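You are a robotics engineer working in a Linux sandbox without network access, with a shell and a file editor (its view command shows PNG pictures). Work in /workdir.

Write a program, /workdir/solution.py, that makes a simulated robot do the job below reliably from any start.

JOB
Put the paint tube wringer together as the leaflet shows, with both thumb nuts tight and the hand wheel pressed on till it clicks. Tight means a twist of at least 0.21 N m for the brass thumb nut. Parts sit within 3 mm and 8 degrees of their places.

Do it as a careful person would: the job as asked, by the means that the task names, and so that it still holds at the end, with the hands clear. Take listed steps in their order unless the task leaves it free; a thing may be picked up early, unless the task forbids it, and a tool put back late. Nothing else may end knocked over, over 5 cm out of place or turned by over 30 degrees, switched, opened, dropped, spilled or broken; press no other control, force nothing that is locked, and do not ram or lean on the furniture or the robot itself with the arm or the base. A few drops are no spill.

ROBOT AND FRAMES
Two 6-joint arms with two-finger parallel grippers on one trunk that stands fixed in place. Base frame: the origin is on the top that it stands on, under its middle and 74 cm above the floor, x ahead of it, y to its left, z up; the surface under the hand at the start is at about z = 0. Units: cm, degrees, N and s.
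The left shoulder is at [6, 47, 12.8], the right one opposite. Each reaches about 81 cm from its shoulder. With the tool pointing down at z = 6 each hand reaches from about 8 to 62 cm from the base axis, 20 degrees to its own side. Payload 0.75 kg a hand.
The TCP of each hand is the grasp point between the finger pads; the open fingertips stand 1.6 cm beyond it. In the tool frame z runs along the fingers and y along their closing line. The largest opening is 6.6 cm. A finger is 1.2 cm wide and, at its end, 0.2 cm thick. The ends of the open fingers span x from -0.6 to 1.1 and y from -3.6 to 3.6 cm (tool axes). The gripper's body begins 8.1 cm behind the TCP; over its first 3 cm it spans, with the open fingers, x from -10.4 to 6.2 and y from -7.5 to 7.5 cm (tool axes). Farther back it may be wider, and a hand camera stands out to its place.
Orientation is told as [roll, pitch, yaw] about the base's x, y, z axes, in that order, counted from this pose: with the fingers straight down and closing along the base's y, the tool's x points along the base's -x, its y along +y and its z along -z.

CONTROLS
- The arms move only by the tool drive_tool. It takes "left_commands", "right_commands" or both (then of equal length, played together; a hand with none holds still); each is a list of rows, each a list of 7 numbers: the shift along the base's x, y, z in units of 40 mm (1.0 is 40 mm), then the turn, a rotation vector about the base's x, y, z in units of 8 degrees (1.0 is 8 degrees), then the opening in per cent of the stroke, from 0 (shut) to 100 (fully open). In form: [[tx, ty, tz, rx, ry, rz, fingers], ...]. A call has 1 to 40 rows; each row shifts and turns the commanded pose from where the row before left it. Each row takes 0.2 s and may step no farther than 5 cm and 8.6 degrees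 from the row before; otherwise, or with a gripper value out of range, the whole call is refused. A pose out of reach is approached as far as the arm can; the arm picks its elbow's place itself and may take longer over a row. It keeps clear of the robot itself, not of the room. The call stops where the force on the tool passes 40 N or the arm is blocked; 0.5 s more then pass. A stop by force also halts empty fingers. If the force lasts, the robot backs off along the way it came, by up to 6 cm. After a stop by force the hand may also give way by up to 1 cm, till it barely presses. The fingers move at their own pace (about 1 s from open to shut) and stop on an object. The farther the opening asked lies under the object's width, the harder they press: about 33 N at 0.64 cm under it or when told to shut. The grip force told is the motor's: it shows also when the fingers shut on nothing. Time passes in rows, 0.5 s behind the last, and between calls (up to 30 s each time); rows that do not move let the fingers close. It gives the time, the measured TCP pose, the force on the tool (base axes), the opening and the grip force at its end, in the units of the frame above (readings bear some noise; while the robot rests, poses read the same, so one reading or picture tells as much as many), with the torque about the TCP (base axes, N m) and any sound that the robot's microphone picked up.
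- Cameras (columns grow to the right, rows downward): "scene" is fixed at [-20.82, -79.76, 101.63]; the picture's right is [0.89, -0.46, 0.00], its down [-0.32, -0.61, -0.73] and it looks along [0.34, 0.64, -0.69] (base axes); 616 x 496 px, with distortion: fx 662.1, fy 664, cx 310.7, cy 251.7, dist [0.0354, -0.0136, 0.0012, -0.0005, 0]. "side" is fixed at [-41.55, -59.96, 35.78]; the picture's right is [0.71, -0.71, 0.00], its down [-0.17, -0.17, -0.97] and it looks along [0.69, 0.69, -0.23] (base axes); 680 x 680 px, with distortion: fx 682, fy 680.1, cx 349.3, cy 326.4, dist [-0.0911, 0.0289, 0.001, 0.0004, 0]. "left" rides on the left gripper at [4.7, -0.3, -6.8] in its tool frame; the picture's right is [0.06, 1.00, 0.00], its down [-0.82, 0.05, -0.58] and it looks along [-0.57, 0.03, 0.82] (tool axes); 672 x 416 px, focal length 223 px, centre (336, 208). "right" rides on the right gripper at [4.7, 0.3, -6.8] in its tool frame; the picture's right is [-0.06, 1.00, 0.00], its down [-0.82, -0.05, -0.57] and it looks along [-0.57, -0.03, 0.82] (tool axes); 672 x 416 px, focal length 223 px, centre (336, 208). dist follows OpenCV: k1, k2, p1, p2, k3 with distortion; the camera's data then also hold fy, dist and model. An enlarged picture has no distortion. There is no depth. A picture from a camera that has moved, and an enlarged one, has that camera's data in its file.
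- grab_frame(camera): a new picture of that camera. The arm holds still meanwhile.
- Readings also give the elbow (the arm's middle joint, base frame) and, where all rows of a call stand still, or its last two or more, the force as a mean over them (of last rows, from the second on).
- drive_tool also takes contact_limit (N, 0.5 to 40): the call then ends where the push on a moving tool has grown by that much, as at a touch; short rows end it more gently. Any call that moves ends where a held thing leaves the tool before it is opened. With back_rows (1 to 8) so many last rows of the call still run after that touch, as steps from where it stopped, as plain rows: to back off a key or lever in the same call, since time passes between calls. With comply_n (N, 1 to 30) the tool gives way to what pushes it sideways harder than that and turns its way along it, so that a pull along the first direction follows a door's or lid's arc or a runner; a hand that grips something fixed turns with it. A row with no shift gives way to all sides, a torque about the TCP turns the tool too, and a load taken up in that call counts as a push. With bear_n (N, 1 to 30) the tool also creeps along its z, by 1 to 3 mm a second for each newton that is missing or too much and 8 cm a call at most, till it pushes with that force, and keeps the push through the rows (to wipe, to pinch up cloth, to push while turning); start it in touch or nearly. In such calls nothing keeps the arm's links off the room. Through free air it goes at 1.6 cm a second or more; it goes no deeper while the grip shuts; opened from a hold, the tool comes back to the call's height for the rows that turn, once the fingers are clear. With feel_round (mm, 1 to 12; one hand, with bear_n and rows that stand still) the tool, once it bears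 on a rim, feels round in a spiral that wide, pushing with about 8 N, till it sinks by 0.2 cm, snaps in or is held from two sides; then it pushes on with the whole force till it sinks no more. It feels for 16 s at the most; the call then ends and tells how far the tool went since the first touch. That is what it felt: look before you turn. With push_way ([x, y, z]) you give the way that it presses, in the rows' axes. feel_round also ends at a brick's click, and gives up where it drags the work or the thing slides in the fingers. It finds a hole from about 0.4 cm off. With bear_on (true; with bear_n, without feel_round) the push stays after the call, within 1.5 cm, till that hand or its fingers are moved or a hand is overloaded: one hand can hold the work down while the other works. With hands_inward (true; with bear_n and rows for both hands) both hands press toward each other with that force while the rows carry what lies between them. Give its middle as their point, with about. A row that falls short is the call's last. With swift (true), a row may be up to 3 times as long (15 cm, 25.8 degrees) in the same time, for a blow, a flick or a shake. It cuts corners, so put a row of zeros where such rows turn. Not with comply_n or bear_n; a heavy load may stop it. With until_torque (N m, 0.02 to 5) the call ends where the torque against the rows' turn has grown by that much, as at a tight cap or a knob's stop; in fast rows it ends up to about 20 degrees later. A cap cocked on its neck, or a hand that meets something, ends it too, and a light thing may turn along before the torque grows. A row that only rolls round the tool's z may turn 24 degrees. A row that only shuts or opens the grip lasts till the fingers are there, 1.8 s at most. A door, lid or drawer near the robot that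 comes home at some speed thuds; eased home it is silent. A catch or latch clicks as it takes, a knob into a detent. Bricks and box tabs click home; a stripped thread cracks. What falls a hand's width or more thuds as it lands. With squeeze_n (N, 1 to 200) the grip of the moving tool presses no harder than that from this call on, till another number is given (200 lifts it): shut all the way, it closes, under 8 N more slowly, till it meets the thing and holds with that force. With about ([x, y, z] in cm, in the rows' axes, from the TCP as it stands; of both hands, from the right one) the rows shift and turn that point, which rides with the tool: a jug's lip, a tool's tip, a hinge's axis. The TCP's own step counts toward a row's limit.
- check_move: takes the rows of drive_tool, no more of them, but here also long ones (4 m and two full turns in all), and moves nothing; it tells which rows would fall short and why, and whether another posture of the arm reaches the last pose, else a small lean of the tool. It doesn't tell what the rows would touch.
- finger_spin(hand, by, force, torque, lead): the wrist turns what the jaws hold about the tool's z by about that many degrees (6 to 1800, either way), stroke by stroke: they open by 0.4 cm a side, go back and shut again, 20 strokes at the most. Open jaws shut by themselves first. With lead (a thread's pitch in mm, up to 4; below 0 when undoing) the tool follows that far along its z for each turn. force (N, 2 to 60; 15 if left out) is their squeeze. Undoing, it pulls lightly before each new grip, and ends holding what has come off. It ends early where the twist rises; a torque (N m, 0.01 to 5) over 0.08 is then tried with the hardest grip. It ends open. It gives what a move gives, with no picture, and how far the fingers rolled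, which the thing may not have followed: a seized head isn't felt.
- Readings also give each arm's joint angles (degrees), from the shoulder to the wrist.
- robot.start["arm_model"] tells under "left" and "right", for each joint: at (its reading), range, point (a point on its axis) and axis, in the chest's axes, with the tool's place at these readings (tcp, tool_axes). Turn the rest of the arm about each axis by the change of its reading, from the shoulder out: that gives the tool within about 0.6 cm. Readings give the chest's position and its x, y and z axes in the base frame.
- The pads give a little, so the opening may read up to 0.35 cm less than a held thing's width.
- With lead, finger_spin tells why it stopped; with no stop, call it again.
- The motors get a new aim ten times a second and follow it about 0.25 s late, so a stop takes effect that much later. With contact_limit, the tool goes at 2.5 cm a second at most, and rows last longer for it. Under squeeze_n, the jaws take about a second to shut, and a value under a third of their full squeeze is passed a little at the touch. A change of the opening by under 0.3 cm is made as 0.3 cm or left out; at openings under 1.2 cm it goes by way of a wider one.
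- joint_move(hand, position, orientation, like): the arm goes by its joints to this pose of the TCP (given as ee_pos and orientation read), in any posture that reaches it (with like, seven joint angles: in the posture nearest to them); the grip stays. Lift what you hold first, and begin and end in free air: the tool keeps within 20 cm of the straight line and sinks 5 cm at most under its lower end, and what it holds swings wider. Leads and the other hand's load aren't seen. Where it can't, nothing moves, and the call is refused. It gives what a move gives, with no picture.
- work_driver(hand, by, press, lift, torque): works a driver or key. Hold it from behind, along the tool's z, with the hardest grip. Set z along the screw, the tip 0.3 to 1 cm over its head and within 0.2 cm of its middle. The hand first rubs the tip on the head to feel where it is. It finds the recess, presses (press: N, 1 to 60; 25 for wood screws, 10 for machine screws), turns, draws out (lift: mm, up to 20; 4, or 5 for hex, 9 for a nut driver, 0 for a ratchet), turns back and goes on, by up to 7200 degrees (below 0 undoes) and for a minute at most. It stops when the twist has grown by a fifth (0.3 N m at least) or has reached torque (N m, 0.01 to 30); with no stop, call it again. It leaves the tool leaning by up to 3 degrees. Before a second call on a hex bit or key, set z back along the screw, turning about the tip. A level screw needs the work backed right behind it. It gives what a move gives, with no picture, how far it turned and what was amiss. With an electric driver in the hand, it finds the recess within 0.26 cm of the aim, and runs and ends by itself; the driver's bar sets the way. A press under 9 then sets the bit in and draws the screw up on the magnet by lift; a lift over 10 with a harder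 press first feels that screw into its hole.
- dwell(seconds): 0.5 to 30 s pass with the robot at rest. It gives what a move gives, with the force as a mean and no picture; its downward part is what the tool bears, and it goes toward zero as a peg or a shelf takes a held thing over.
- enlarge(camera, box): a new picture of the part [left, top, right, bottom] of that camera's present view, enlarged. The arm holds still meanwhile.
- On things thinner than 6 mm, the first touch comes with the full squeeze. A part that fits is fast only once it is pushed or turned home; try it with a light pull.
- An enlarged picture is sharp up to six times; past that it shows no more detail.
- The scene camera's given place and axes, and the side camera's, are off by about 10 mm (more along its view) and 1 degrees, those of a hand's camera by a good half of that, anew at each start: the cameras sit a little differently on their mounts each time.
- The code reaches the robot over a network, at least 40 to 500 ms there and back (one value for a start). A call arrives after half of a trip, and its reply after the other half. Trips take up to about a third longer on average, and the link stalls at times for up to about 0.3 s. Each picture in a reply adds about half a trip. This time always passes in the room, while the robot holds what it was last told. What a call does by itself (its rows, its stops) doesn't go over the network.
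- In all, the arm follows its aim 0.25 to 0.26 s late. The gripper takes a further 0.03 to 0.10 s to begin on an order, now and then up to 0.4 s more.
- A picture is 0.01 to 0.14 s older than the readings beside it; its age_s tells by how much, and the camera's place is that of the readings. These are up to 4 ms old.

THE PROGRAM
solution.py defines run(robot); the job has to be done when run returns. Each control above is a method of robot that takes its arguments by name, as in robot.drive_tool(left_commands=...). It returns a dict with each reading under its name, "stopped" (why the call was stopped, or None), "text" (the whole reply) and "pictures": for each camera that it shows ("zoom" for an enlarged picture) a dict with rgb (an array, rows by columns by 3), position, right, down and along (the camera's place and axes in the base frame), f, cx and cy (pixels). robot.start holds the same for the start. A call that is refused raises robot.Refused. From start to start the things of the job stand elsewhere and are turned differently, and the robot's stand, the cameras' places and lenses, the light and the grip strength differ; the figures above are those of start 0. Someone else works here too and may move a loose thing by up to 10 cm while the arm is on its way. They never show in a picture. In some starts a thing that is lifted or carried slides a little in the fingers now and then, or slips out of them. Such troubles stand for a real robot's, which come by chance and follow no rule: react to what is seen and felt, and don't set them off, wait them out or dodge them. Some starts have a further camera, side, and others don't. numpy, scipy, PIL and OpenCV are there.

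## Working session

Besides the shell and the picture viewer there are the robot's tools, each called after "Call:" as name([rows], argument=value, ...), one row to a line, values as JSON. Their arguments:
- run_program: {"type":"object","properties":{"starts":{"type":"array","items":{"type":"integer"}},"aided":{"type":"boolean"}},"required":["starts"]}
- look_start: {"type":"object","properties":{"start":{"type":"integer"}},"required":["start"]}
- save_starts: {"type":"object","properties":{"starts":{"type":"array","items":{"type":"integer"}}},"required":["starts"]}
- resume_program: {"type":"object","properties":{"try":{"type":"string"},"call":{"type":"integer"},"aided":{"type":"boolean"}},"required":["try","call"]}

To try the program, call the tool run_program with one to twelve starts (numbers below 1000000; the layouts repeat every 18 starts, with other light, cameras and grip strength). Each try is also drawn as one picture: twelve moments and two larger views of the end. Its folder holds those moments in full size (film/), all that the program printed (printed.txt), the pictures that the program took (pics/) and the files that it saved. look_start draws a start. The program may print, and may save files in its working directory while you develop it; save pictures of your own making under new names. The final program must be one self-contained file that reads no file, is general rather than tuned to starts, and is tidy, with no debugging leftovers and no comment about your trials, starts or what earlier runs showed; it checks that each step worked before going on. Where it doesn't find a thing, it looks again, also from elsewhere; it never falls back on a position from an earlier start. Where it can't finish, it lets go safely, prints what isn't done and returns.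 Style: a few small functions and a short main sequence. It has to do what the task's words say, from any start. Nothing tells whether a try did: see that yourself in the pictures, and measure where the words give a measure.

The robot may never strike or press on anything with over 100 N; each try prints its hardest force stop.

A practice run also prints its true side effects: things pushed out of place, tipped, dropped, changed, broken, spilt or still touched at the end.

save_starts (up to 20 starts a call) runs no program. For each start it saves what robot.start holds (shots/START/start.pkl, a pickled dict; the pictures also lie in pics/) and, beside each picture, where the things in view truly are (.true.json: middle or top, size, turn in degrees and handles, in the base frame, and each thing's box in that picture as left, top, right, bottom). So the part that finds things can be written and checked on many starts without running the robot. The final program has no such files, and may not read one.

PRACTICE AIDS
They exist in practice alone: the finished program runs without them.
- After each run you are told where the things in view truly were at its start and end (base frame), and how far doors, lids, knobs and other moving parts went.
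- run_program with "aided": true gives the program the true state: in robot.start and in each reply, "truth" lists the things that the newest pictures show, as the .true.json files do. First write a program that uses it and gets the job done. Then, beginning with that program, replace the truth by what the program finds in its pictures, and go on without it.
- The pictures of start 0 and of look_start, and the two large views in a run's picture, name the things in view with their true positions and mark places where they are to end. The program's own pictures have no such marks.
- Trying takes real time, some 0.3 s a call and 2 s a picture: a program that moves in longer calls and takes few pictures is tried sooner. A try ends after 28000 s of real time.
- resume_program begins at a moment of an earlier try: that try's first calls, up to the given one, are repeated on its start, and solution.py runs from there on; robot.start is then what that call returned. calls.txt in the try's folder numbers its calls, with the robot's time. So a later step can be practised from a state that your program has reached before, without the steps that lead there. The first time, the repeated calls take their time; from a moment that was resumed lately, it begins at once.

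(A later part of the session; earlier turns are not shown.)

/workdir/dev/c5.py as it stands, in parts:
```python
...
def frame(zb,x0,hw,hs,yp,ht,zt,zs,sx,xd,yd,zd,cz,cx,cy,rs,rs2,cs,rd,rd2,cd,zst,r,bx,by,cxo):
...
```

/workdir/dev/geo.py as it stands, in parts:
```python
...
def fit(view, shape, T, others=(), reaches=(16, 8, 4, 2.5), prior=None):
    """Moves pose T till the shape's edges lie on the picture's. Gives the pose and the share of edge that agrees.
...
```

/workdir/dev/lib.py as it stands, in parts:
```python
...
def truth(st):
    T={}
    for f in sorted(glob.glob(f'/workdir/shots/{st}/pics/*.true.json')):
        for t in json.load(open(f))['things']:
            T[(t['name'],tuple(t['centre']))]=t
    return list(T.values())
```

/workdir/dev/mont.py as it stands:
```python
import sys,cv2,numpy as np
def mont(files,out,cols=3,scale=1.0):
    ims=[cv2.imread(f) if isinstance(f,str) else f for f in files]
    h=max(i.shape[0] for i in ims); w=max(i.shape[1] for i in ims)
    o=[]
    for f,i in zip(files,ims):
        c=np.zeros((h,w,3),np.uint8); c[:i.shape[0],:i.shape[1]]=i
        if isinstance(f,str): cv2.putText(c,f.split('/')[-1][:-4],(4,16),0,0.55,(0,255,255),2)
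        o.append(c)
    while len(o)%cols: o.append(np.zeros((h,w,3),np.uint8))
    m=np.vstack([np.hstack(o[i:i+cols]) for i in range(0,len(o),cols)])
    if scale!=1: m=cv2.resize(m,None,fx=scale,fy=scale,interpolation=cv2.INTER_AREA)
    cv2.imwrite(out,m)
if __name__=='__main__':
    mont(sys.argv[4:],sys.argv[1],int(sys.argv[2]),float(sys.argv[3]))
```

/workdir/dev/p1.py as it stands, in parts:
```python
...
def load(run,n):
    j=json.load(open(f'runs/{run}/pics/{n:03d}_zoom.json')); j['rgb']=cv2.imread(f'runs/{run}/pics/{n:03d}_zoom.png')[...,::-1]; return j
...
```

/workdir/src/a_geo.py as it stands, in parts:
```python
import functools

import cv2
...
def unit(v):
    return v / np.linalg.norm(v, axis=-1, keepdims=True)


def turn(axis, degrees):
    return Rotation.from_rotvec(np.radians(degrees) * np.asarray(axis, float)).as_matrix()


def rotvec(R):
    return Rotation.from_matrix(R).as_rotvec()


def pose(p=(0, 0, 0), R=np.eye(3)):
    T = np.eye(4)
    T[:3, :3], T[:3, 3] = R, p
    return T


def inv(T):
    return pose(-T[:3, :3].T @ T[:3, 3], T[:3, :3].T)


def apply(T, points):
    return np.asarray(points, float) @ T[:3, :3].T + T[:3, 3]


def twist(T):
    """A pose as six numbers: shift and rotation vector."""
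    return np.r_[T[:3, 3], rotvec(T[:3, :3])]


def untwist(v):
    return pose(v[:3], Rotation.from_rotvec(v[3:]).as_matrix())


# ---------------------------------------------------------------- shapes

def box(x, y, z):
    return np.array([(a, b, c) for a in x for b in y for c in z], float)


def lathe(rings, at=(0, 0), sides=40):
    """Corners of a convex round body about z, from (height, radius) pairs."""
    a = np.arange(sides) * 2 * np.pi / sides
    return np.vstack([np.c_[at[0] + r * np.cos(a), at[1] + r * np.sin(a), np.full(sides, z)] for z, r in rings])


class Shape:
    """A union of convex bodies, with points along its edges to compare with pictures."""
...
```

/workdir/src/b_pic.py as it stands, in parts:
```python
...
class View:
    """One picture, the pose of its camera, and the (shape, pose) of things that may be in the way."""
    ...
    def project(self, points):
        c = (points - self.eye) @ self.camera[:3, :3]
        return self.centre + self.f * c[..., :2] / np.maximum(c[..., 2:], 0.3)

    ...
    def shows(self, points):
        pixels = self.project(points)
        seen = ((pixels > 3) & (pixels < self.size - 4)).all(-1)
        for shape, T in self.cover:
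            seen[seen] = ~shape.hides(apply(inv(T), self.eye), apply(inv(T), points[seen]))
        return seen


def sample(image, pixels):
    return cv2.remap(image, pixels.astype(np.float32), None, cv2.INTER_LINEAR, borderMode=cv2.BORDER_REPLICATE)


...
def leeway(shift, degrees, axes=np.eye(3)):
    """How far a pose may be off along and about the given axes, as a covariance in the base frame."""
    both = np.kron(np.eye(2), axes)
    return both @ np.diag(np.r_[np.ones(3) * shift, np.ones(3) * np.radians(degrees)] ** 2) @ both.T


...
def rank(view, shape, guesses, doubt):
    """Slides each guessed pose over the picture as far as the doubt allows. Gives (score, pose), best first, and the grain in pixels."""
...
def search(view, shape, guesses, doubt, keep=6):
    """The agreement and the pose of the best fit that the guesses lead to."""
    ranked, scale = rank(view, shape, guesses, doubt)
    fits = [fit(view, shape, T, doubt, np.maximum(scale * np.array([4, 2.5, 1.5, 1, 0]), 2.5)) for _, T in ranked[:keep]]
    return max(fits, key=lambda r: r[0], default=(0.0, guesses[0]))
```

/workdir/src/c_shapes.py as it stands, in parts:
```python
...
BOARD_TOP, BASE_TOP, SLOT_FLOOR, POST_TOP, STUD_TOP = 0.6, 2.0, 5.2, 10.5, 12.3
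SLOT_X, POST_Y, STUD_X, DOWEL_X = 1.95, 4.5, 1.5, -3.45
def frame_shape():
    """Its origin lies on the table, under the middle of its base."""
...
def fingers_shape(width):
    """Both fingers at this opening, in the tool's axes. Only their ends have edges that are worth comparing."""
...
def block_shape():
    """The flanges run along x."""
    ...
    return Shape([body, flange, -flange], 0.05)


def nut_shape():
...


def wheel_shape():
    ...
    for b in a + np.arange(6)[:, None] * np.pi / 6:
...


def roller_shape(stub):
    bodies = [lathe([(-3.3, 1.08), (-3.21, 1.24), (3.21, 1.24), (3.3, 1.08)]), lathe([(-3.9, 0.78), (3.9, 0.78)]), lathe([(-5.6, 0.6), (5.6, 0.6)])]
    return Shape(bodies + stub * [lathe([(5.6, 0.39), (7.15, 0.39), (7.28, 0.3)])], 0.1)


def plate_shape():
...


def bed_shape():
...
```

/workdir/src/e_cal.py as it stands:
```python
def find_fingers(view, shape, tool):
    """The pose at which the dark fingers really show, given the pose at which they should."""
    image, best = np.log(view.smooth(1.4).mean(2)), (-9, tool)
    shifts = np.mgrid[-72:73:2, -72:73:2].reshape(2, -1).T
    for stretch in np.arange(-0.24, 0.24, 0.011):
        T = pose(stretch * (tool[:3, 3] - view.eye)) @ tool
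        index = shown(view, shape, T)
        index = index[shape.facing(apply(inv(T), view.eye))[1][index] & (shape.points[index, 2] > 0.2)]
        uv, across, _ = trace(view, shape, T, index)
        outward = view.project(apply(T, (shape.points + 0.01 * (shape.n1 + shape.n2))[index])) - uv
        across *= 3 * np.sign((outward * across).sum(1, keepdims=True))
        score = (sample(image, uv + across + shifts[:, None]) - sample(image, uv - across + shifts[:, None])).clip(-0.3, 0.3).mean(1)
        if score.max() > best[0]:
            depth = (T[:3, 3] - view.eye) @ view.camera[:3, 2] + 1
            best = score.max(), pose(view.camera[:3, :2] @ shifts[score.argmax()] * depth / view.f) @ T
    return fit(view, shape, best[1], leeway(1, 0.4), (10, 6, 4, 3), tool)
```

View /workdir/v/a.png

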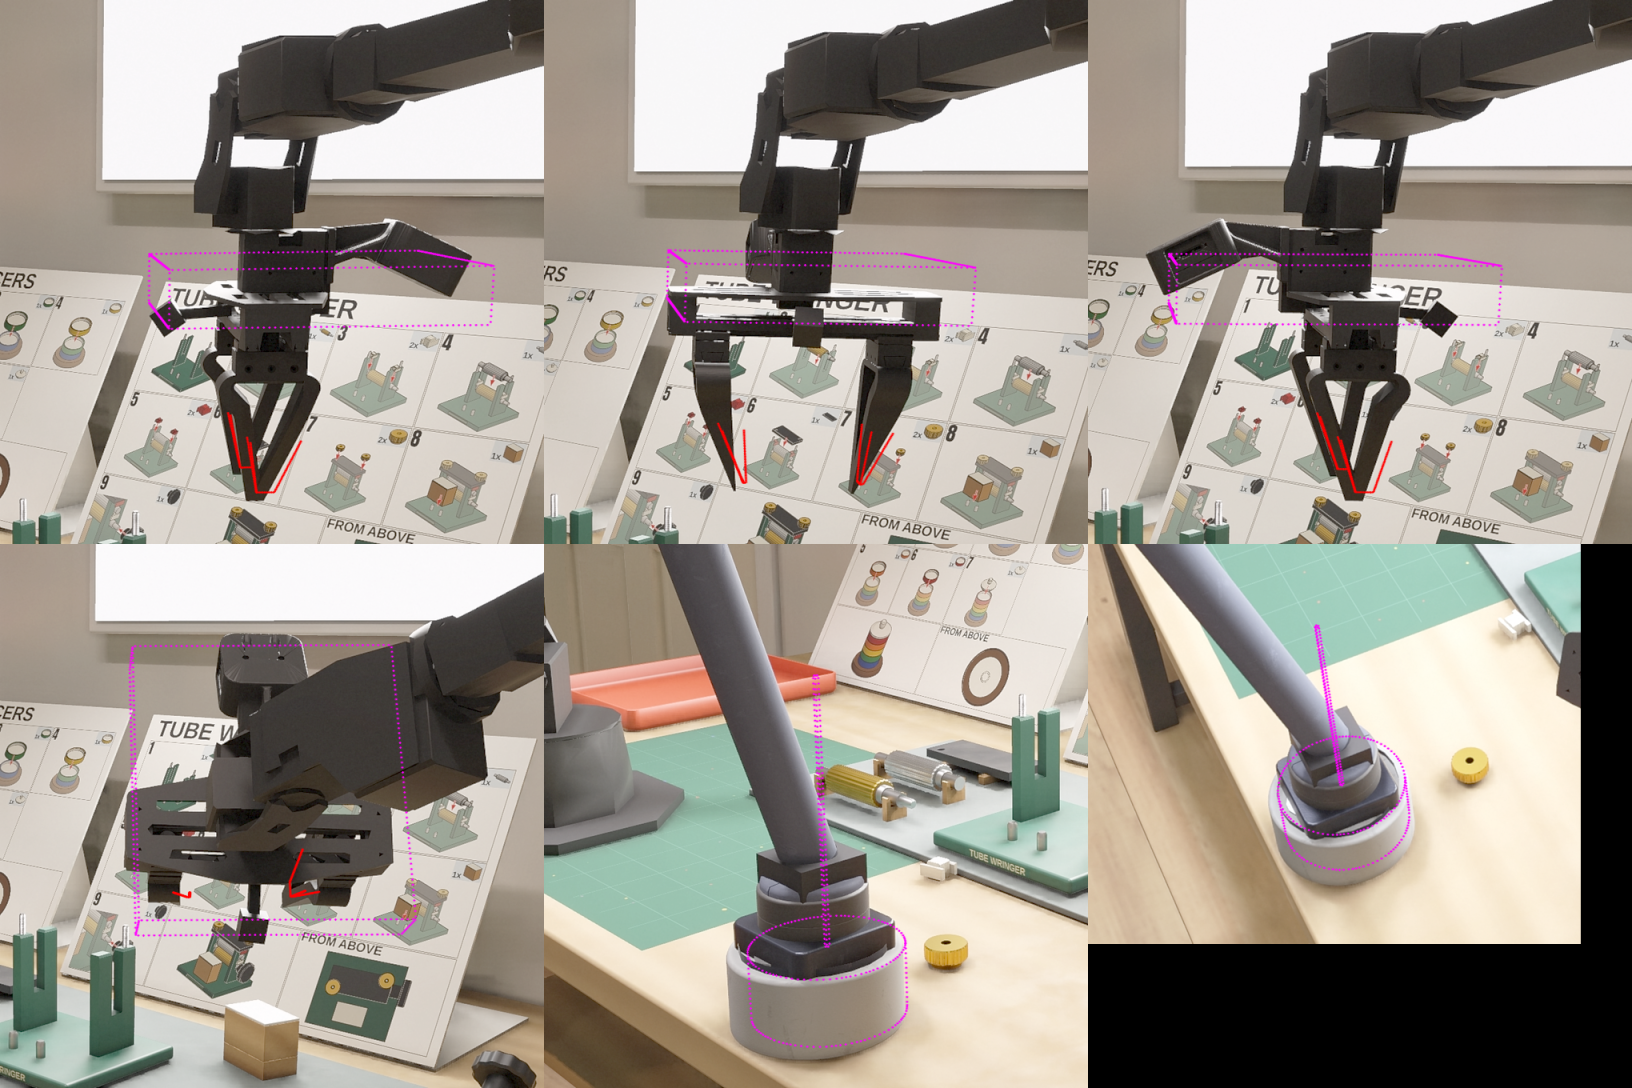

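```bash
cd /workdir; python3 - <<'E'
p='/workdir/src/a_geo.py'; s=open(p).read()
s=s.replace("import functools\n","import collections\nimport copy\nimport dataclasses\nimport functools\nimport itertools\n")
s=s.replace('''def untwist(v):
    return pose(v[:3], Rotation.from_rotvec(v[3:]).as_matrix())
''','''def untwist(v):
    return pose(v[:3], Rotation.from_rotvec(v[3:]).as_matrix())


def between(a, b):
    """The angle between two directions, in degrees."""
    return np.degrees(np.arctan2(np.linalg.norm(np.cross(a, b)), a @ b))


def onto(a, b):
    """The least turn that takes direction a to direction b."""
    return turn(unit(np.cross(a, b) + 1e-12), between(a, b))
''')
open(p,'w').write(s)
p='/workdir/src/c_shapes.py'; s=open(p).read()
s=s.replace("    return Shape(bodies + stub * [lathe([(5.6, 0.39), (7.15, 0.39), (7.28, 0.3)])], 0.1)","    bodies += stub * [lathe([(5.6, 0.39), (7.15, 0.39), (7.28, 0.3)])]\n    return Shape([b @ turn(X, 90).T for b in bodies], 0.1)")
s=s.replace("def roller_shape(stub):\n",'def roller_shape(stub):\n    """It lies along y, the stub toward -y."""\n')
s+='''def leaflet_shape():
    """The printed face of the easel; its origin lies on the table, under the ridge."""
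    return Shape([np.vstack([box((-9.65, -9.5), (-21, 21), (0,)), box((0, 0.15), (-21, 21), (26.5,))])], 0.5)


FRAME, LEAFLET = frame_shape(), leaflet_shape()


# ---------------------------------------------------------------- the parts

FINGERTIP, WIDEST = 1.6, 6.6
Grip = collections.namedtuple('Grip', 'pose width cost final')


def grips(across, width, depths, leans, final=(), middle=0 * Z):
    """Tool poses in a part's axes. The fingers close across one axis, lean about it, and reach some depth past the middle.
    With the final leans, the best first, the part can be fitted."""
    found = []
    for y, lean, depth in itertools.product((across, -across), leans, depths):
        z = turn(across, lean) @ -Z
        cost = depths.index(depth) + (abs(lean - final[0]) / 15 if lean in final else 0)
        found.append(Grip(pose(middle + (depth - FINGERTIP) * z, np.c_[np.cross(y, z), y, z]), width, cost, lean in final))
    return found


def spins(axis, count):
    return [turn(axis, 360 * k / count) for k in range(count)]


@dataclasses.dataclass(eq=False)
class Kind:
    shape: Shape
    twins: list  # turns that leave it looking the same
    rests: list  # how it can lie on a flat top, the right way up first
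    leans: list  # how else it may be found lying
    grips: list
    keys: list  # its points that first meet the frame
    entry: float  # how far short of its place they meet it
    play: float  # how closely they have to be lined up
    axis: np.ndarray = None  # set if its turn about this axis doesn't matter
    free: float = 0.0  # how far short of its place it is let go

    def height(self, R):
        return -(self.shape.corners @ R[2]).min()

    def headings(self, lies):
        """The given ways of lying at all headings that look different."""
        found = []
        for R in [H @ L for L in lies for H in spins(Z, 48 if self.shape.radius > 4 else 24)]:
            if not found or np.einsum('fij,tij->ft', found, R @ np.array(self.twins)).max() < 2.999:
                found.append(R)
        return found

    def align(self, R, to):
        """Orientation R, turned as little as will make the part look as it does at orientation to."""
        to = max((to @ S for S in self.twins), key=lambda W: (W * R).sum())
        return to if self.axis is None else onto(R @ self.axis, to @ self.axis) @ R


UPRIGHT, ROUND, HALF = np.eye(3), range(-165, 181, 15), range(-75, 91, 15)
FLIPS = [UPRIGHT, turn(Z, 180), turn(X, 180), turn(Y, 180)]
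ROLLER = dict(rests=[UPRIGHT], leans=[], grips=grips(X, 2.48, [0.6], range(-30, 31, 10), (0, -10, 10)),
              keys=[(0, -POST_Y, -0.6), (0, POST_Y, -0.6)], play=0.07, axis=Y)
BRASS_ROLLER = Kind(roller_shape(True), [UPRIGHT], entry=5.3, **ROLLER)
STEEL_ROLLER = Kind(roller_shape(False), spins(Z, 2), entry=2.7, **ROLLER)
BLOCK = dict(shape=block_shape(), twins=FLIPS, rests=[UPRIGHT, turn(X, 90), turn(Y, 90)], leans=[turn(X, 28), turn(Y, 28)],
             grips=grips(Y, 1.75, [0.4, 0.15], HALF, (0, -15, 15, -30, 30)) + grips(X, 2.1, [0.4, 0.15], HALF),
             keys=[(-1, 0, -0.7), (1, 0, -0.7)], play=0.07, free=0.5)
SPACER_BLOCK, PRESSURE_BLOCK = Kind(entry=4.1, **BLOCK), Kind(entry=1.5, **BLOCK)
PLATE = Kind(plate_shape(), spins(Z, 2), [UPRIGHT, turn(Y, 90), turn(Y, 180)], [],
             grips(X, 4.6, [0.4, 0.1], range(-30, 31, 10), (0, -10, 10)) + grips(X, 4.6, [0.1], [180]) + grips(Y, 11.4, [], []),
             keys=[(-STUD_X, POST_Y, -0.4), (STUD_X, -POST_Y, -0.4)], entry=1.8, play=0.05)
NUT = Kind(nut_shape(), spins(Z, 24), [UPRIGHT, turn(X, 90), turn(X, 180)], [turn(X, 20), turn(X, 52)],
           grips(X, 2.77, [0.55, 0.3], ROUND, (0,), 0.2 * Z), keys=[(0, 0, -0.7)], entry=1.0, play=0.035, axis=Z)
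BED = Kind(bed_shape(), spins(Z, 2), [UPRIGHT, turn(X, 90), turn(Y, 90)], [],
           grips(Y, 5.6, [0], range(-30, 31, 15), (0, -15, 15), 0.9 * Z) + grips(X, 3.4, [0], range(-30, 31, 15), (), 0.9 * Z),
           keys=[(0, -1.6, -2.4), (0, 1.6, -2.4)], entry=1.4, play=0.05)
WHEEL = Kind(wheel_shape(), spins(Z, 12), [UPRIGHT, turn(X, 90) @ turn(Z, 15), turn(X, 180)], [turn(X, 53), turn(X, 53) @ turn(Z, 15)],
             [g._replace(pose=pose(R=turn(Z, 15)) @ g.pose) for g in grips(X, 4.7, [0.5], ROUND, (-45,), 0.8 * Z)],
             keys=[(0, 0, -1.5)], entry=1.7, play=0.04, axis=Z)


@dataclasses.dataclass(eq=False)
class Part:
    name: str
    kind: Kind
    place: np.ndarray  # where it belongs, in the frame's axes
    tint: tuple = (0, 1, 0, 9)  # two colour channels and the span of their ratio, for parts that differ only in colour
    hand: str = 'left'  # which hand fits it
    pose: np.ndarray = None  # where it was last seen lying
    fitted: bool = False

    def looks_right(self, view, T):
        colour = np.median(sample(view.tone, view.project(apply(T, 0.5 * self.kind.shape.corners))[None])[0], axis=0)
        return self.tint[2] < colour[self.tint[0]] / colour[self.tint[1]] < self.tint[3]


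def leaflet_steps():
    """The parts in the leaflet's order."""
    def in_slot(height, y=0.0):
        return pose([SLOT_X, y, SLOT_FLOOR + height])
    sides = (-POST_Y, POST_Y)
    return [Part('brass roller', BRASS_ROLLER, in_slot(0.6), (1, 2, 1.17, 9)),
            *[Part('white spacer block', SPACER_BLOCK, in_slot(1.9, y), (0, 1, 0, 1.2)) for y in sides],
            Part('steel roller', STEEL_ROLLER, in_slot(3.2), (1, 2, 0, 1.17)),
            *[Part('red pressure block', PRESSURE_BLOCK, in_slot(4.5, y), (0, 1, 1.2, 9)) for y in sides],
            Part('bridge plate', PLATE, pose([SLOT_X, 0, POST_TOP + 0.4])),
            *[Part('thumb nut', NUT, pose([SLOT_X - np.sign(y) * STUD_X, y, POST_TOP + 1.5])) for y in sides],
            Part('tube bed', BED, pose([DOWEL_X, 0, BASE_TOP + 2.4])),
            Part('hand wheel', WHEEL, in_slot(0.6, -7.1) @ pose(R=turn(X, 90) @ turn(Z, -15)), hand='right')]


'''
open(p,'w').write(s)
E
cat > src/d_kin.py <<'E'
# ---------------------------------------------------------------- the arms

UPPER_ARM, FOREARM, WRIST, REACH = 30.594, 30.0, 20.0, 59.6
FLANGE = np.array([[0, 0, 1.0], [0, 1, 0], [-1, 0, 0]])
LOWEST, HIGHEST = np.radians([[-170, -160, -5, -120, 12, -168], [170, -12, 160, 120, 121, 168]])
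LAG = np.radians([0.19, 1.12, 0.55, 0.21, 0.31, 0.2])  # how far friction holds each joint back from its aim
FOCAL, PICTURE, CRUISE = 223, np.array([672, 416]), 19.0


class Mishap(Exception):
    """A step didn't work; the part has to be looked for and taken again."""


def about(axis, angle):
    R, c, s = np.eye(3), np.cos(angle), np.sin(angle)
    i, j = (axis + 1) % 3, (axis + 2) % 3
    R[i, i], R[i, j], R[j, i], R[j, j] = c, -s, s, c
    return R


def downward(yaw=0.0, pitch=0.0, roll=0.0):
    return turn(Z, yaw) @ turn(Y, pitch) @ turn(X, roll) @ np.diag([-1.0, 1, -1])


def backed(T, distance):
    return T @ pose(-distance * Z)


def forward(shoulder, q):
    A = about(2, q[0]) @ about(1, q[1])
    B = A @ about(1, q[2])
    C = B @ about(0, q[3]) @ about(1, q[4]) @ about(0, q[5])
    return pose(shoulder + UPPER_ARM * A[:, 0] + FOREARM * B[:, 0] + WRIST * C[:, 0], C @ FLANGE)


def joints(shoulder, T):
    w = backed(T, WRIST)[:3, 3] - shoulder
    d = np.linalg.norm(w)
    lift = np.arcsin(w[2] / d) + np.arccos(np.clip((UPPER_ARM ** 2 + d * d - FOREARM ** 2) / (2 * UPPER_ARM * d), -1, 1))
    bend = np.arccos(np.clip((d * d - UPPER_ARM ** 2 - FOREARM ** 2) / (2 * UPPER_ARM * FOREARM), -1, 1))
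    swing = np.arctan2(w[1], w[0])
    M = (about(2, swing) @ about(1, bend - lift)).T @ T[:3, :3] @ FLANGE.T
    return np.array([swing, -lift, bend, np.arctan2(M[1, 0], -M[2, 0]), np.arccos(np.clip(M[0, 0], -1, 1)), np.arctan2(M[0, 1], M[0, 2])])


class Hand:
    """One arm with its gripper and camera. q is the joints as read, q + offsets as they truly are, q + slack as last ordered."""

    def __init__(self, robot, name, side):
        self.robot, self.name, self.side, self.shoulder = robot, name, side, np.array([6, 47 * side, 12.8])
        self.offsets, self.slack, self.opening = np.zeros(6), np.zeros(6), WIDEST
        self.part = self.held = self.grip = None  # what it holds, that part's pose in the tool's axes, and the grip as planned
        self.read(robot.start)
        camera = robot.start['pictures'][name]
        axes = Rotation.from_matrix(np.c_[camera['right'], camera['down'], camera['along']]).as_matrix()
        self.mount = inv(self.tool) @ pose(camera['position'], axes)

    def read(self, reply):
        roll, pitch, yaw = reply[self.name + '_orientation']
        self.q = joints(self.shoulder, pose(reply[self.name + '_ee_pos'], downward(yaw, pitch, roll)))
        self.width, self.reply = reply[self.name + '_width'], reply

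    def at(self, q):
        return forward(self.shoulder, q + self.offsets)

    @property
    def tool(self):
        return self.at(self.q)

    def solve(self, T):
        """The joint readings for pose T, or for the nearest pose at that height if T is too far."""
        w = backed(T, WRIST)[:3, 3] - self.shoulder
        short = min(0, np.sqrt(max(REACH ** 2 - w[2] ** 2, 1)) / np.hypot(*w[:2]) - 1)
        return joints(self.shoulder, pose(short * w * [1, 1, 0]) @ T) - self.offsets

    def reaches(self, T):
        q = self.solve(T)
        return np.linalg.norm(backed(T, WRIST)[:3, 3] - self.shoulder) < REACH - 0.8 and (q > LOWEST + 0.1).all() and (q < HIGHEST - 0.1).all()

    def play(self, rows, **options):
        for i in range(0, len(rows), 40):
            commands = [[*map(float, row), min(100.0, 100 * self.opening / WIDEST)] for row in rows[i:i + 40]]
            self.read(self.robot.drive_tool(**{self.name + '_commands': commands}, **options))
            if self.reply['stopped']:
                break

    def drive(self, aims, **options):
        """Orders the joints through these aims, a row or more for each."""
        rows, last = [], self.q + self.slack
        for aim in aims:
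            A, B = forward(self.shoulder, last), forward(self.shoulder, aim)
            step = np.r_[(B[:3, 3] - A[:3, 3]) / 4, np.degrees(rotvec(B[:3, :3] @ A[:3, :3].T)) / 8].round(7)
            n = int(max(np.linalg.norm(step[:3]) / 1.2, np.linalg.norm(step[3:]) / 1.05)) + 1
            rows, last = rows + [step / n] * n, aim
        self.play(rows, **options)
        self.slack = 0 * LAG if self.reply['stopped'] else last - self.q
        if self.part and self.width < self.grip.width / 2:
            raise Mishap('it left the fingers')

    def move(self, *poses, pace=3.5, free=True):
        """Goes straight from pose to pose, each joint's aim ahead by its lag. free says that nothing will be touched."""
        aims, last, slack = [], self.q, self.slack.clip(-LAG, LAG)
        for T in poses:
            start, goal = last, self.solve(T)
            a, b = self.at(start)[:3, 3], self.at(goal)[:3, 3]
            n = int(max(np.linalg.norm(b - a) / pace, abs(goal - start)[3:].max() / np.radians(7))) + 1
            for t in np.r_[1:n, n - 0.5, n - 0.15, n] / n:
                q = self.solve(pose(a + t * (b - a), self.at(start + t * (goal - start))[:3, :3]))
                slack, last = (slack + 4 * (q - last)).clip(-LAG, LAG), q
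                aims.append(q + slack)
        self.drive(aims)
        if self.reply['stopped']:
            raise Mishap('the arm was stopped: ' + str(self.reply['stopped']))
        if free:
            self.slack = np.where(abs(slack) < LAG, self.slack.clip(-LAG, LAG), slack)

    def travel(self, T):
        """Goes to T; unless it is close by, up and over everything."""
        def above(P):
            return pose(Z * max(0, CRUISE - P[2, 3])) @ P
        step = twist(inv(self.tool) @ T)
        near = np.linalg.norm(step[:3]) < 3 and np.linalg.norm(step[3:]) < 0.3
        self.move(*([] if near else [above(self.tool), above(T)]), T)

    def set_fingers(self, opening):
        self.opening = opening
        self.play([np.zeros(6)])

    def let_go(self, opening):
        self.part = None
        self.set_fingers(opening)

    def rates(self, points):
        """How points in the tool's axes move with each joint."""
        return np.array([apply(self.at(self.q + 1e-5 * e), points) - apply(self.tool, points) for e in np.eye(6)]) / 1e-5

    def nudge(self, points, goals, way, play):
        """Lines points in the tool's axes up with their goals, seen along way. Friction holds the arm while its light joints are tapped."""
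        def miss():
            return ((goals - apply(self.tool, points)) @ flat).ravel()
        flat, light = np.eye(3) - np.outer(way, way), np.array([1, 0, 0, 0, 1, 1])
        boost, before = np.zeros(6), np.zeros(6)
        self.drive([self.q])
        for _ in range(16):
            if np.linalg.norm(miss().reshape(-1, 3), axis=1).max() < play:
                break
            J, start = (self.rates(points) @ flat).reshape(6, -1).T * light, self.q
            step = np.linalg.solve(J.T @ J + 0.3 * np.eye(6), J.T @ miss())
            step *= abs(step) * np.linalg.norm(J, axis=0) / len(points) ** 0.5 > 0.45 * play
            boost *= step * before > 0
            tap = start + step + np.sign(step) * LAG * (0.9 + boost)
            self.drive([tap, tap, start + step / 2])
            boost, before = np.where((self.q - start) * np.sign(step) < 0.3 * abs(step), boost + 0.3, boost / 2), step

    def look(self, point, radius, cover=()):
        """A picture round a point, wide enough for a ball of that radius."""
        camera = self.tool @ self.mount
        c = apply(inv(camera), point)
        half = PICTURE / 2 * np.clip(FOCAL * radius * np.linalg.norm(c) / c[2] ** 2 / (PICTURE[1] / 2), 1 / 6, 1)
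        middle = np.clip(PICTURE / 2 + FOCAL * c[:2] / max(c[2], 1), half, PICTURE - half)
        reply = self.robot.enlarge(camera=self.name, box=[round(v) for v in (*(middle - half), *(middle + half))])
        return View(reply['pictures']['zoom'], camera, [(fingers_shape(round(self.width, 1)), self.tool), *cover])


E
python3 - <<'E'
p='/workdir/src/e_cal.py'; s=open(p).read()
fing=s[s.index('def find_fingers'):]
s='''# ---------------------------------------------------------------- the bench

def hand_points(opening):
    """Points over the hand's skin in the tool's axes, and how much room each should have."""
    def skin(x, y, z, step):
        return box(*[np.linspace(a, b, int((b - a) / step) + 2) for a, b in (x, y, z)])
    depth = np.array([0, 0.4, 0.9, 1.6, 2.4, 3.4, 4.6, 6, 7.5])
    sections = [box(np.array([-1, 0, 1]) * min(0.6 + 0.32 * d, 2.6), s * (opening / 2 + np.array([0.08 * d, 0.2 + 0.44 * d])), (FINGERTIP - d,))
                for d in depth for s in (1, -1)]
    body = np.vstack([skin((-2.6, 2.6), (-7.5, 7.5), (-10.3, -7.6), 1.5), skin((3, 6.2), (-1, 1), (-8.6, -6.7), 1.5),
                      skin((-11, -4), (-2.6, 2.6), (-13.7, -9.6), 2), skin((-3.5, 3.5), (-3.5, 3.5), (-23, -11), 4)])
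    return np.vstack(sections + [body]), np.r_[np.repeat(0.25 + 0.12 * depth, 12), np.full(len(body), 2.0)]


class Bench:
    """The robot's hands and what is known of the things before them."""

    def __init__(self, robot):
        self.hands = {'left': Hand(robot, 'left', 1), 'right': Hand(robot, 'right', -1)}
        self.parts, self.frame, self.leaflet = leaflet_steps(), None, None

    def known(self, but=None):
        return [(p, self.frame @ p.place if p.fitted else p.pose) for p in self.parts if p is not but and (p.fitted or p.pose is not None)]

    def cover(self, but=None):
        return [(p.kind.shape, T) for p, T in self.known(but)] + [(FRAME, self.frame), (LEAFLET, self.leaflet)]

    def floor(self, point):
        """The height of the flat top under a point."""
        x, y, _ = apply(inv(self.frame), point)
        return BASE_TOP if abs(x) < 6.4 and abs(y) < 7.5 else BOARD_TOP if abs(x - 4) < 12 and abs(y) < 31 else 0.0

    def lying(self, kind, point, R):
        return pose([point[0], point[1], self.floor(point) + kind.height(R)], R)

    def obstacles(self, but=None):
        """Boxes, as the poses of their middles and half their sizes. The table and the board come first."""
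        F = self.frame
        boxes = [(pose(-5 * Z), (200, 200, 5)), (F @ pose([4, 0, 0]), (12, 31, BOARD_TOP)),
                 (F, (6.5, 7.5, BASE_TOP)), (F @ pose([DOWEL_X, 0, 0]), (0.4, 2, 3.4)), (F @ pose([10, -24, 0]), (0.6, 0.6, 2.6)),
                 *[(F @ pose([SLOT_X, y, 0]), (2.2, 0.6, STUD_TOP)) for y in (-POST_Y, POST_Y)],
                 (self.leaflet @ pose([-4.6, 0, 13.2], turn(Y, 20)), (0.5, 21.5, 14.5)),
                 *[(pose(R=turn(Z, a)), (4.9, 2.9, 5.5)) for a in (0, 60, 120)], (pose([-1, 0, 0]), (4, 3.3, 40)),
                 *[(pose(hand.shoulder), (8, 8, 13)) for hand in self.hands.values()],
                 *[(T, abs(p.kind.shape.corners).max(0)) for p, T in self.known(but)]]
        return np.array([inv(T) for T, _ in boxes]), np.array([half for _, half in boxes])


def distances(points, obstacles):
    """How far each point is from the nearest of the obstacles."""
    into, half = obstacles
    outside = abs(points @ into[:, :3, :3].transpose(0, 2, 1) + into[:, None, :3, 3]) - half[:, None]
    return (np.linalg.norm(outside.clip(0), axis=2) + outside.max(2).clip(max=0)).min(0)


# ---------------------------------------------------------------- getting to know the robot

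def station(hand, y=32, x=26):
    return pose([x, y * hand.side, 31], downward(-90 * hand.side))


'''+fing+'''def learn_mount(hand):
    """Sees where the camera sits, by the fingers in its picture."""
    for y in (32, 24, 38):
        hand.travel(station(hand, y))
        view = hand.look(apply(hand.tool, Z), 4.2)
        view.cover = []
        agrees, T = find_fingers(view, fingers_shape(round(hand.width, 2)), hand.tool)
        if agrees > 0.7:
            hand.mount = inv(T) @ view.camera
            return
    raise Mishap(f'the {hand.name} camera does not show the fingers clearly')


def find_frame(bench):
    hand = bench.hands['left']
    for y in (32, 18, 4, 40):
        hand.travel(station(hand, y))
        view = hand.look(apply(hand.tool, [-20, 0, 31]), 22)
        guesses = [pose([x, y - d, 0], R) for x in range(12, 45, 8) for d in range(4, 45, 8) for R in spins(Z, 36)]
        agrees, T = search(view, FRAME, guesses, leeway((5.5, 5.5, 1.5), (3, 3, 8)), keep=10)
        if agrees > 0.5:
            bench.frame = pose([*T[:2, 3], 0], onto(T[:3, 2], Z) @ T[:3, :3])
            return
    raise Mishap('the frame is not to be seen')


def learn_joints(bench, sightings):
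    """Finds the joints' offsets and the frame's pose from (hand, its joints, its tool's pose in the frame's axes)."""
    def take(v):
        bench.frame = pose([v[0], v[1], 0], about(2, v[2]))
        bench.hands['left'].offsets, bench.hands['right'].offsets = v[3:9], v[9:]
        misses = [twist(inv(hand.at(q)) @ bench.frame @ T) / np.repeat([0.1, 0.004], 3) for hand, q, T in sightings]
        return np.concatenate([*misses, v[3:] / 0.03])
    take(least_squares(take, np.r_[bench.frame[:2, 3], rotvec(bench.frame[:3, :3])[2], np.zeros(12)], loss='soft_l1', f_scale=2).x)


def calibrate(bench):
    """Looks at the frame from several sides with each hand, and so learns how the joints' readings are off."""
    for hand in bench.hands.values():
        learn_mount(hand)
    find_frame(bench)
    sightings = []
    for hand, yaws in zip(bench.hands.values(), [(-90, -10, 60, -150, -50, 25), (90, 20, 140, 55, 115)]):
        seen = len(sightings)
        for yaw in yaws:
            aside = turn(Z, yaw) @ [-3, 0, 0] if hand.side > 0 else [-4, -11, 0]
            hand.travel(pose(bench.frame[:3, 3] + aside + [0, 0, CRUISE], downward(yaw)))
            view = hand.look(apply(bench.frame, 3 * Z), 12)
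            guesses = [bench.frame @ pose(z * Z, turn(Z, a)) for a in range(-8, 9, 4) for z in (-1.5, 0, 1.5)]
            agrees, T = search(view, FRAME, guesses, leeway((4, 4, 1.5), 4))
            if agrees > 0.62:
                sightings.append((hand, hand.q, inv(T) @ hand.tool))
                learn_joints(bench, sightings)
            if len(sightings) - seen == (4 if hand.side > 0 else 3):
                break
        if len(sightings) - seen < 2:
            raise Mishap(f'the {hand.name} camera does not show the frame clearly')
        hand.travel(station(hand))


def find_leaflet(bench):
    """Finds the leaflet's easel, to keep clear of it. Unseen, it is taken to stand right behind the board."""
    hand = bench.hands['right']
    for y in (-6, -14):
        hand.travel(pose([22, y, 24], downward()))
        view = hand.look(apply(hand.tool, Z), 99)
        guesses = [bench.frame @ pose([x, d, 0], turn(Z, a)) for x in range(26, 39, 3) for d in range(-18, 13, 5) for a in range(-12, 13, 4)]
        agrees, bench.leaflet = search(view, LEAFLET, guesses, leeway((2.5, 3, 0.3), (0.5, 0.5, 3)))
        if agrees > 0.45:
            return
    bench.leaflet = bench.frame @ pose([27, -5, 0])


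'''
open(p,'w').write(s)
E
cat > src/f_see.py <<'E'
# ---------------------------------------------------------------- finding the parts

FLAT, LEANING = leeway((1, 1, 0.35), (1.5, 1.5, 10)), leeway((1, 1, 0.4), 14)


def widened(doubt, distance):
    return doubt + np.diag([distance ** 2, distance ** 2, 0, 0, 0, 0])


def spots(bench, view, part, lies):
    """Places where a wide view seems to show the part, the likeliest first."""
    kind, bare = part.kind, copy.copy(view)
    bare.cover = []
    grid = box(range(1, 56, 7), range(-42, 43, 7), (1,))
    guesses = [bench.lying(kind, p, R) for p in grid[bare.shows(grid)] for R in kind.headings(lies)]
    ranked, scale = rank(bare, kind.shape, guesses, widened(FLAT, 4))
    chosen = []
    for _, T in ranked:
        if len(chosen) < 8 and all(np.linalg.norm(T[:3, 3] - C[:3, 3]) > 2 for C in chosen):
            if view.shows(apply(T, kind.shape.corners[::3])).mean() > 0.7:
                chosen.append(T)
    fits = sorted((fit(view, kind.shape, T, FLAT, (4 * scale, 3, 2.5)) for T in chosen), key=lambda r: -r[0])
    return [T[:3, 3] for agrees, T in fits if agrees > 0.38 and part.looks_right(view, T)][:3]


def inspect(bench, hand, part, spot, reach=1.2):
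    """Looks closely at a spot. If the part lies there, however it may be turned, its pose is noted."""
    kind = part.kind
    view = hand.look(spot, kind.shape.radius + reach, bench.cover(part))
    found = [search(view, kind.shape, [bench.lying(kind, spot, R) for R in kind.headings(lies)], widened(doubt, reach))
             for lies, doubt in ((kind.rests, FLAT), (kind.leans + kind.rests[:1], LEANING))]
    agrees, T = found[found[1][0] > found[0][0] + 0.03]
    taken = any(np.linalg.norm(T[:3, 3] - U[:3, 3]) < 1.2 for _, U in bench.known(part))
    part.pose = T if agrees > 0.5 and part.looks_right(view, T) and not taken else None
    return part.pose is not None


def survey(bench, parts):
    """Looks over the table, from more and more places, till these parts are found."""
    left, right = bench.hands.values()
    first = [(right, 14, 26), (right, 30, 26), (left, 32, 26), (left, 14, 26)]
    again = [(hand, y, x) for y, x in ((20, 18), (6, 30), (36, 22), (24, 36)) for hand in (right, left)]
    for n, (hand, y, x) in enumerate(first + again):
        missing = [part for part in parts if part.pose is None]
        if not missing:
            return
        visit(bench, hand, station(hand, y, x))
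        view = hand.look(apply(hand.tool, [-6, 0, 31]), 18)
        for part in missing:
            view.cover[1:] = bench.cover(part)
            lies = part.kind.rests[:1] if n < len(first) else part.kind.rests + part.kind.leans
            any(inspect(bench, hand, part, spot) for spot in spots(bench, view, part, lies))


def see_held(bench, hand):
    """Sees how the part sits in the fingers, and gives how far that is from where it was thought to be."""
    kind, tool, before = hand.part.kind, hand.tool, hand.held
    view = hand.look(apply(tool, before[:3, 3]), kind.shape.radius + 0.6)
    doubt = leeway((0.5, 0.15, 0.5), (2, 8, 2 if kind.axis is None else 6), tool[:3, :3])
    for sizes in ([0], [0, -1, 1], [0, -1, 1, -2, 2, -3, 3]):
        guesses = [tool @ pose(before[:3, 3] + [0, 0, 0.3 * z], turn(Y, 10 * a) @ before[:3, :3]) for z in sizes for a in sizes]
        agrees, T = search(view, kind.shape, guesses, doubt * (1 + max(sizes)))
        if agrees > 0.62:
            break
    if agrees < 0.4:
        raise Mishap('it does not show in the fingers')
    hand.held = inv(tool) @ T
    return np.linalg.norm(apply(hand.held, kind.keys) - apply(before, kind.keys), axis=1).max()


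def see_frame(bench, hand):
    """Sees where the frame stands from this hand."""
    cover = [(p.kind.shape, T) for p, T in bench.known()] + ([(hand.part.kind.shape, hand.tool @ hand.held)] if hand.part else [])
    view = hand.look(apply(bench.frame, [SLOT_X, 0, 6]), 9, cover)
    agrees, T = search(view, FRAME, [bench.frame], leeway((0.8, 0.8, 0.3), 1))
    if agrees < 0.5:
        guesses = [bench.frame @ pose([x, y, 0], turn(Z, a)) for x in (-6, 0, 6) for y in (-6, 0, 6) for a in range(-30, 31, 5)]
        agrees, T = search(view, FRAME, guesses, leeway((4, 4, 0.3), (1, 1, 4)))
    if agrees < 0.45:
        raise Mishap('the frame does not show where it stood')
    bench.frame = T


E
cat > src/g_pick.py <<'E'
# ---------------------------------------------------------------- picking up and setting down

GAP, STANDOFF = 0.5, 6.5  # room beside each finger, and how far back the hand looks before it takes something


def visit(bench, hand, T):
    """Takes a hand to T, once the other is out of the way."""
    for other in bench.hands.values():
        if other is not hand and other.tool[1, 3] * other.side < 26:
            other.travel(station(other))
    hand.travel(T)


def strain(hand, T, opening, obstacles, fingers=True):
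    """How awkward it is for the hand to stand at T; infinite where it can't."""
    tilt = between(T[:3, 2], -Z)
    if tilt > 52 or not hand.reaches(T):
        return np.inf
    points, wanted = hand_points(opening)
    room = (distances(apply(T, points), obstacles) / wanted)[(wanted > 1.5) | fingers].min()
    q = hand.solve(T)
    return np.inf if room < 0.3 else tilt / 30 + (q[5] / 2.5) ** 2 + (q[2] < 0.6) + 4 * max(0, 1 - room)


def fitting_strain(bench, hand, part, grip):
    if hand.name != part.hand or not grip.final:
        return np.inf
    T = bench.frame @ part.place @ grip.pose
    return strain(hand, T, grip.width + GAP, bench.obstacles(part), fingers=False) if hand.reaches(backed(T, -2)) else np.inf


def ways_to_take(bench, part, T):
    """Each way to take the part lying at T, the best first: (cost, whether it can be fitted so, hand, grip, the part's pose for it)."""
    obstacles, ways = bench.obstacles(part), []
    for hand, grip in itertools.product(bench.hands.values(), part.kind.grips):
        later = None
        for P in [T @ pose(R=S) for S in part.kind.twins]:
            now = strain(hand, P @ grip.pose, min(grip.width + 2 * GAP, WIDEST), obstacles)
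            if now < np.inf:
                later = later or fitting_strain(bench, hand, part, grip)
                ways.append((now + grip.cost + min(later, 20), later < np.inf, hand, grip, P))
    return sorted(ways, key=lambda way: way[0])


def free_spots(bench, part):
    """Flat places with room round them, the best for passing from hand to hand first."""
    into, half = bench.obstacles(part)
    grid, ring = box(range(8, 45, 2), range(-30, 25, 2), (0,)), lathe([(0, part.kind.shape.radius + 1)], sides=12)
    grid = np.array([p + Z * bench.floor(p) for p in grid if len({bench.floor(p + r) for r in ring}) == 1])
    room = distances(grid + Z, (into[2:], half[2:])) - part.kind.shape.radius
    far = np.max([np.linalg.norm(grid - hand.shoulder, axis=1) for hand in bench.hands.values()], axis=0)
    order = np.argsort(far.clip(55) - 1.5 * room.clip(max=5))
    return grid[order[room[order] > 1.5]]


def way_to_set_down(bench, hand, part, grip, rest):
    """A tool pose at which a part in this grip can be left lying as rest, and be taken from there to good purpose."""
    kind, obstacles = part.kind, bench.obstacles(part)
    down = rest @ grip.pose[:3, 2]
    spare = np.clip(between(down, -Z) - 36, 0, 24) * (kind.shape.radius < 3)  # a small part may be left leaning, to settle
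    if between(down, -Z) - spare > 52:
        return None
    leaning = turn(unit(np.cross(down, -Z) + 1e-12), spare) @ rest
    for spot in free_spots(bench, part)[:40:3]:
        options = [(strain(hand, bench.lying(kind, spot, H @ leaning) @ grip.pose, min(grip.width + 2 * GAP, WIDEST), obstacles), H) for H in spins(Z, 12)]
        for cost, H in sorted(options, key=lambda option: option[0])[:8]:
            if cost < np.inf:
                ways = ways_to_take(bench, part, bench.lying(kind, spot, H @ rest))
                if ways and ways[0][0] < (6 if rest is kind.rests[0] else 99):
                    return bench.lying(kind, spot, H @ leaning)
    return None


def plan(bench, part):
    """The hand and grip to take the part with, the part's pose for that grip, and where to set it down (None if it can be fitted)."""
    ways = ways_to_take(bench, part, part.pose)
    if ways and ways[0][1]:
        return *ways[0][2:], None
    for rest in part.kind.rests:
        tried = set()
        for _, _, hand, grip, P in ways:
            if (hand, id(grip)) not in tried and len(tried) < 6 and between(rest @ grip.pose[:3, 2], -Z) < 76:
                tried.add((hand, id(grip)))
                T = way_to_set_down(bench, hand, part, grip, rest)
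                if T is not None:
                    return hand, grip, P, T
    raise Mishap('no hand can take it as it lies')


def approach(bench, part):
    """Brings a hand over the part, looking again till it lies where the plan has it."""
    for _ in range(4):
        hand, grip, P, later = plan(bench, part)
        hand.opening = min(grip.width + 2 * GAP, WIDEST)
        visit(bench, hand, backed(P @ grip.pose, STANDOFF))
        spot = part.pose[:3, 3]
        if not (inspect(bench, hand, part, spot) or inspect(bench, hand, part, spot, 4)):
            raise Mishap('it is not where it was')
        seen = pose(part.pose[:3, 3], part.kind.align(P[:3, :3], part.pose[:3, :3]))
        change = twist(inv(P) @ seen)
        if np.linalg.norm(change[:3]) < 1.5 and np.linalg.norm(change[3:]) < 0.15:
            return hand, grip, seen, later
    raise Mishap('it keeps lying elsewhere')


def take(bench, part):
    """Picks the part up. Gives the hand, and the part's pose for setting it down if it can't be fitted from this grip."""
    hand, grip, P, later = approach(bench, part)
    kind, T = part.kind, P @ grip.pose
    above = FINGERTIP - apply(inv(grip.pose), kind.shape.corners)[:, 2].min() + 0.5
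    hand.move(backed(T, above), pace=2)
    view = hand.look(P[:3, 3], kind.shape.radius + 1, bench.cover(part))
    agrees, seen = search(view, kind.shape, [part.pose], leeway((0.4, 0.4, 0.15), 1.5))
    if agrees < 0.4:
        raise Mishap('it has moved')
    T = pose(seen[:3, 3] - P[:3, 3]) @ T
    if np.linalg.norm((inv(T) @ hand.tool)[:2, 3]) > 0.2:
        hand.nudge([Z], apply(T, [Z]), T[:3, 2], 0.12)
    hand.move(T, pace=1.2)
    hand.set_fingers(0)
    hand.held, part.pose = inv(hand.tool) @ pose(seen[:3, 3], P[:3, :3]), None
    hand.held[1, 3] = inv(grip.pose)[1, 3]
    if not -0.5 < hand.width - grip.width < 0.4:
        part.pose = seen
        raise Mishap('the fingers did not close on it')
    hand.part, hand.grip = part, grip
    hand.move(pose(4 * Z) @ hand.tool, pace=2)
    see_held(bench, hand)
    return hand, later


def set_down(bench, hand, P):
    """Leaves the held part at pose P."""
    part = hand.part
    R = P[:3, :3] @ hand.grip.pose[:3, :3]
    hand.travel(pose(3 * Z) @ P @ hand.grip.pose)
    see_held(bench, hand)
    T = bench.lying(part.kind, P[:3, 3], R @ hand.held[:3, :3]) @ inv(hand.held)
    hand.move(pose(0.05 * Z) @ T, pace=1.2)
    part.pose = hand.tool @ hand.held
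    hand.let_go(min(hand.width + 2 * GAP, WIDEST))
    hand.move(backed(hand.tool, STANDOFF), pace=2)
    inspect(bench, hand, part, part.pose[:3, 3])


def fetch(bench, part):
    """Gets the part into the hand that fits it, in a grip that suits its place."""
    for _ in range(5):
        survey(bench, [part])
        if part.pose is None:
            raise Mishap('it is not to be seen')
        hand, later = take(bench, part)
        if later is None:
            return hand
        set_down(bench, hand, later)
    raise Mishap('it could not be brought into a fitting grip')


E
cat > dev/t.py <<'E'
t0=__import__('time').time()
from lib import *
print('load',time.time()-t0)
class Fake:
    def __init__(s,st): s.start=pickle.load(open(f'/workdir/shots/{st}/start.pkl','rb'))
def setup(st):
    b=Bench(Fake(st)); tr=truth(st); g=lambda n:[t for t in tr if t['name']==n]
    b.frame=pose([*g('wringer frame')[0]['centre'][:2],0]); l=g('wringer leaflet')[0]; b.leaflet=pose([*l['centre'][:2],0],turn(Z,l['yaw']+90))
    for p in b.parts:
        c=[t for t in tr if t['name'].endswith(p.name) and not t.get('used')]
        if not c: continue
        t=c[0]; t['used']=1; R=turn(Z,t['yaw']+90)
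        if 'roller' in p.name or 'plate' in p.name: R=np.eye(3)
        elif 'wheel' in p.name: R=R@turn(X,t['tilt'])@turn(Z,15)
        elif t['tilt']: R=R@turn(X,t['tilt'])
        p.pose=pose(t['centre'],R)
    return b
if __name__=='__main__':
  for st in map(int,sys.argv[1:]):
    b=setup(st); o=[]
    for p in b.parts:
        t=time.time(); s=p.name.split()[-2][:3]+':'
        for k in range(3):
            if p.pose is None: s+='?'; break
            try: h,g,P,later=plan(b,p)
            except Mishap as e: s+='FAIL'; break
            T=P@g.pose; s+=f'{h.name[0]}{between(T[:3,2],-Z):.0f}'
            if later is None: break
            s+=f'>({later[0,3]:.0f},{later[1,3]:.0f})'; r=max(p.kind.rests,key=lambda r:r[2]@later[2,:3]); p.pose=b.lying(p.kind,later[:3,3],onto(later[:3,:3]@r[2],Z)@later[:3,:3])
        p.fitted=True; t=time.time()-t; o.append(s+(f'[{t:.0f}s]' if t>1.5 else ''))
    print(st,' '.join(o))
E
time python3 dev/t.py 0 1 2 3 4 5 6 7 8 9 10 11 12 13 14 15 16 17
```

```text
load 1.73698091506958
0 bra:l0 spa:l0>(16,6)l0 spa:r0>(18,-4)l0 ste:l0 pre:l30 pre:r0>(18,-4)l0 bri:l0 thu:l0[2s] thu:r0>(12,4)l0[5s] tub:l15 han:r8
1 bra:l0 spa:l0 spa:r16>(12,-6)l0 ste:l0 pre:l15 pre:r0>(12,-6)l0 bri:l0 thu:l0[2s] thu:r0>(12,4)l0[4s] tub:r0>(14,-4)l0 han:r45
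2 bra:l0 spa:r0>(10,6)l0 spa:l45>(10,6)l30 ste:l0 pre:r0>(10,6)l0 pre:r0>(10,6)l0 bri:l0 thu:l0[2s] thu:r6>(12,-6)l0[6s] tub:l0 han:r45
3 bra:l0 spa:l16 spa:l15 ste:l0 pre:r0>(12,-6)l0 pre:r0>(12,-6)l0 bri:l0 thu:r15>(12,-6)l0[7s] thu:r0>(12,-6)l0[6s] tub:l0>(10,-10)l0 han:r45
4 bra:l0 spa:l0 spa:r7>(12,4)l0 ste:l0 pre:r0>(12,4)l0 pre:r0>(12,4)l0 bri:l0 thu:r15>(12,6)l0[7s] thu:r0>(12,4)l0[5s] tub:l0 han:r8
5 bra:l0 spa:l15 spa:l15 ste:l0 pre:r0>(12,-6)l0 pre:r0>(12,-6)l0 bri:l0 thu:l0 thu:r0>(12,-6)l0[5s] tub:l0 han:r45
6 bra:l0 spa:l0 spa:r7>(12,-6)l0 ste:l0 pre:r30>(12,-6)l0 pre:r0>(12,0)l0 bri:l0 thu:r15>(12,-6)l0[6s] thu:r0>(12,-6)l0[4s] tub:r0>(14,-6)l0 han:r45
7 bra:l0 spa:l16 spa:r0>(18,-4)l0 ste:l0 pre:r0>(12,-6)l0 pre:r0>(12,-6)l0 bri:l0 thu:l0[2s] thu:r0>(12,0)l0[4s] tub:r0>(14,-4)l0 han:r45
8 bra:l0 spa:l0 spa:r0>(10,6)l0 ste:l0 pre:r0>(10,6)l0 pre:r0>(10,6)l0 bri:l0 thu:l0 thu:r0>(12,-6)l0[5s] tub:r0>(10,-10)l0 han:r8
9 bra:l0 spa:l0 spa:l30 ste:l0 pre:r15>(12,-6)l0 pre:r0>(12,-6)l0 bri:l0 thu:l0[2s] thu:r0>(12,4)l0[4s] tub:r0>(14,-4)l0 han:r45
10 bra:l0 spa:l0 spa:r15>(12,6)l0 ste:l0 pre:l0 pre:r0>(12,2)l0 bri:l0 thu:l0[2s] thu:r0>(12,6)l0[4s] tub:l0 han:r45
11 bra:l0 spa:l0 spa:r0>(12,-6)l0 ste:l0 pre:r0>(12,-6)l0 pre:r0>(12,-6)l0 bri:l0 thu:l0[2s] thu:r0>(12,4)l0[4s] tub:l0 han:r45
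12 bra:l0 spa:l0 spa:l15 ste:l0 pre:r0>(12,-4)l0 pre:l30 bri:l0 thu:l0[2s] thu:r0>(12,0)l0[7s] tub:r0>(14,-4)l0 han:r45
13 bra:l0 spa:l15 spa:l30 ste:l0 pre:l30 pre:r0>(10,6)l0 bri:l0 thu:l0[2s] thu:r0>(12,-6)l0[4s] tub:r0>(10,-10)l0 han:r45
14 bra:l0 spa:l30 spa:l15 ste:l0 pre:r29>(12,2)l0 pre:r0>(12,2)l0 bri:l0 thu:l30>(12,2)l0[6s] thu:r0>(12,2)l0[6s] tub:l0 han:r8
15 bra:l0 spa:l0 spa:r0>(12,-6)l0 ste:l0 pre:r0>(12,-6)l0 pre:r0>(12,-6)l0 bri:l0 thu:r0>(12,-6)l0[5s] thu:r0>(12,-6)l0[4s] tub:r0>(10,-10)l0 han:r45
16 bra:l0 spa:l0 spa:l30 ste:l0 pre:r0>(10,6)l0 pre:r0>(10,6)l0 bri:l0 thu:r5>(12,-6)l0[5s] thu:r0>(12,-6)l0[5s] tub:l0 han:r45
17 bra:l0 spa:r5>(12,-6)l0 spa:r0>(12,-6)l0 ste:l0 pre:r0>(12,-6)l0 pre:r0>(12,-6)l0 bri:l0 thu:l0[2s] thu:r0>(12,2)l0[6s] tub:l0 han:r45
real	3m34.708s
user	3m35.048s
sys	0m0.364s
```

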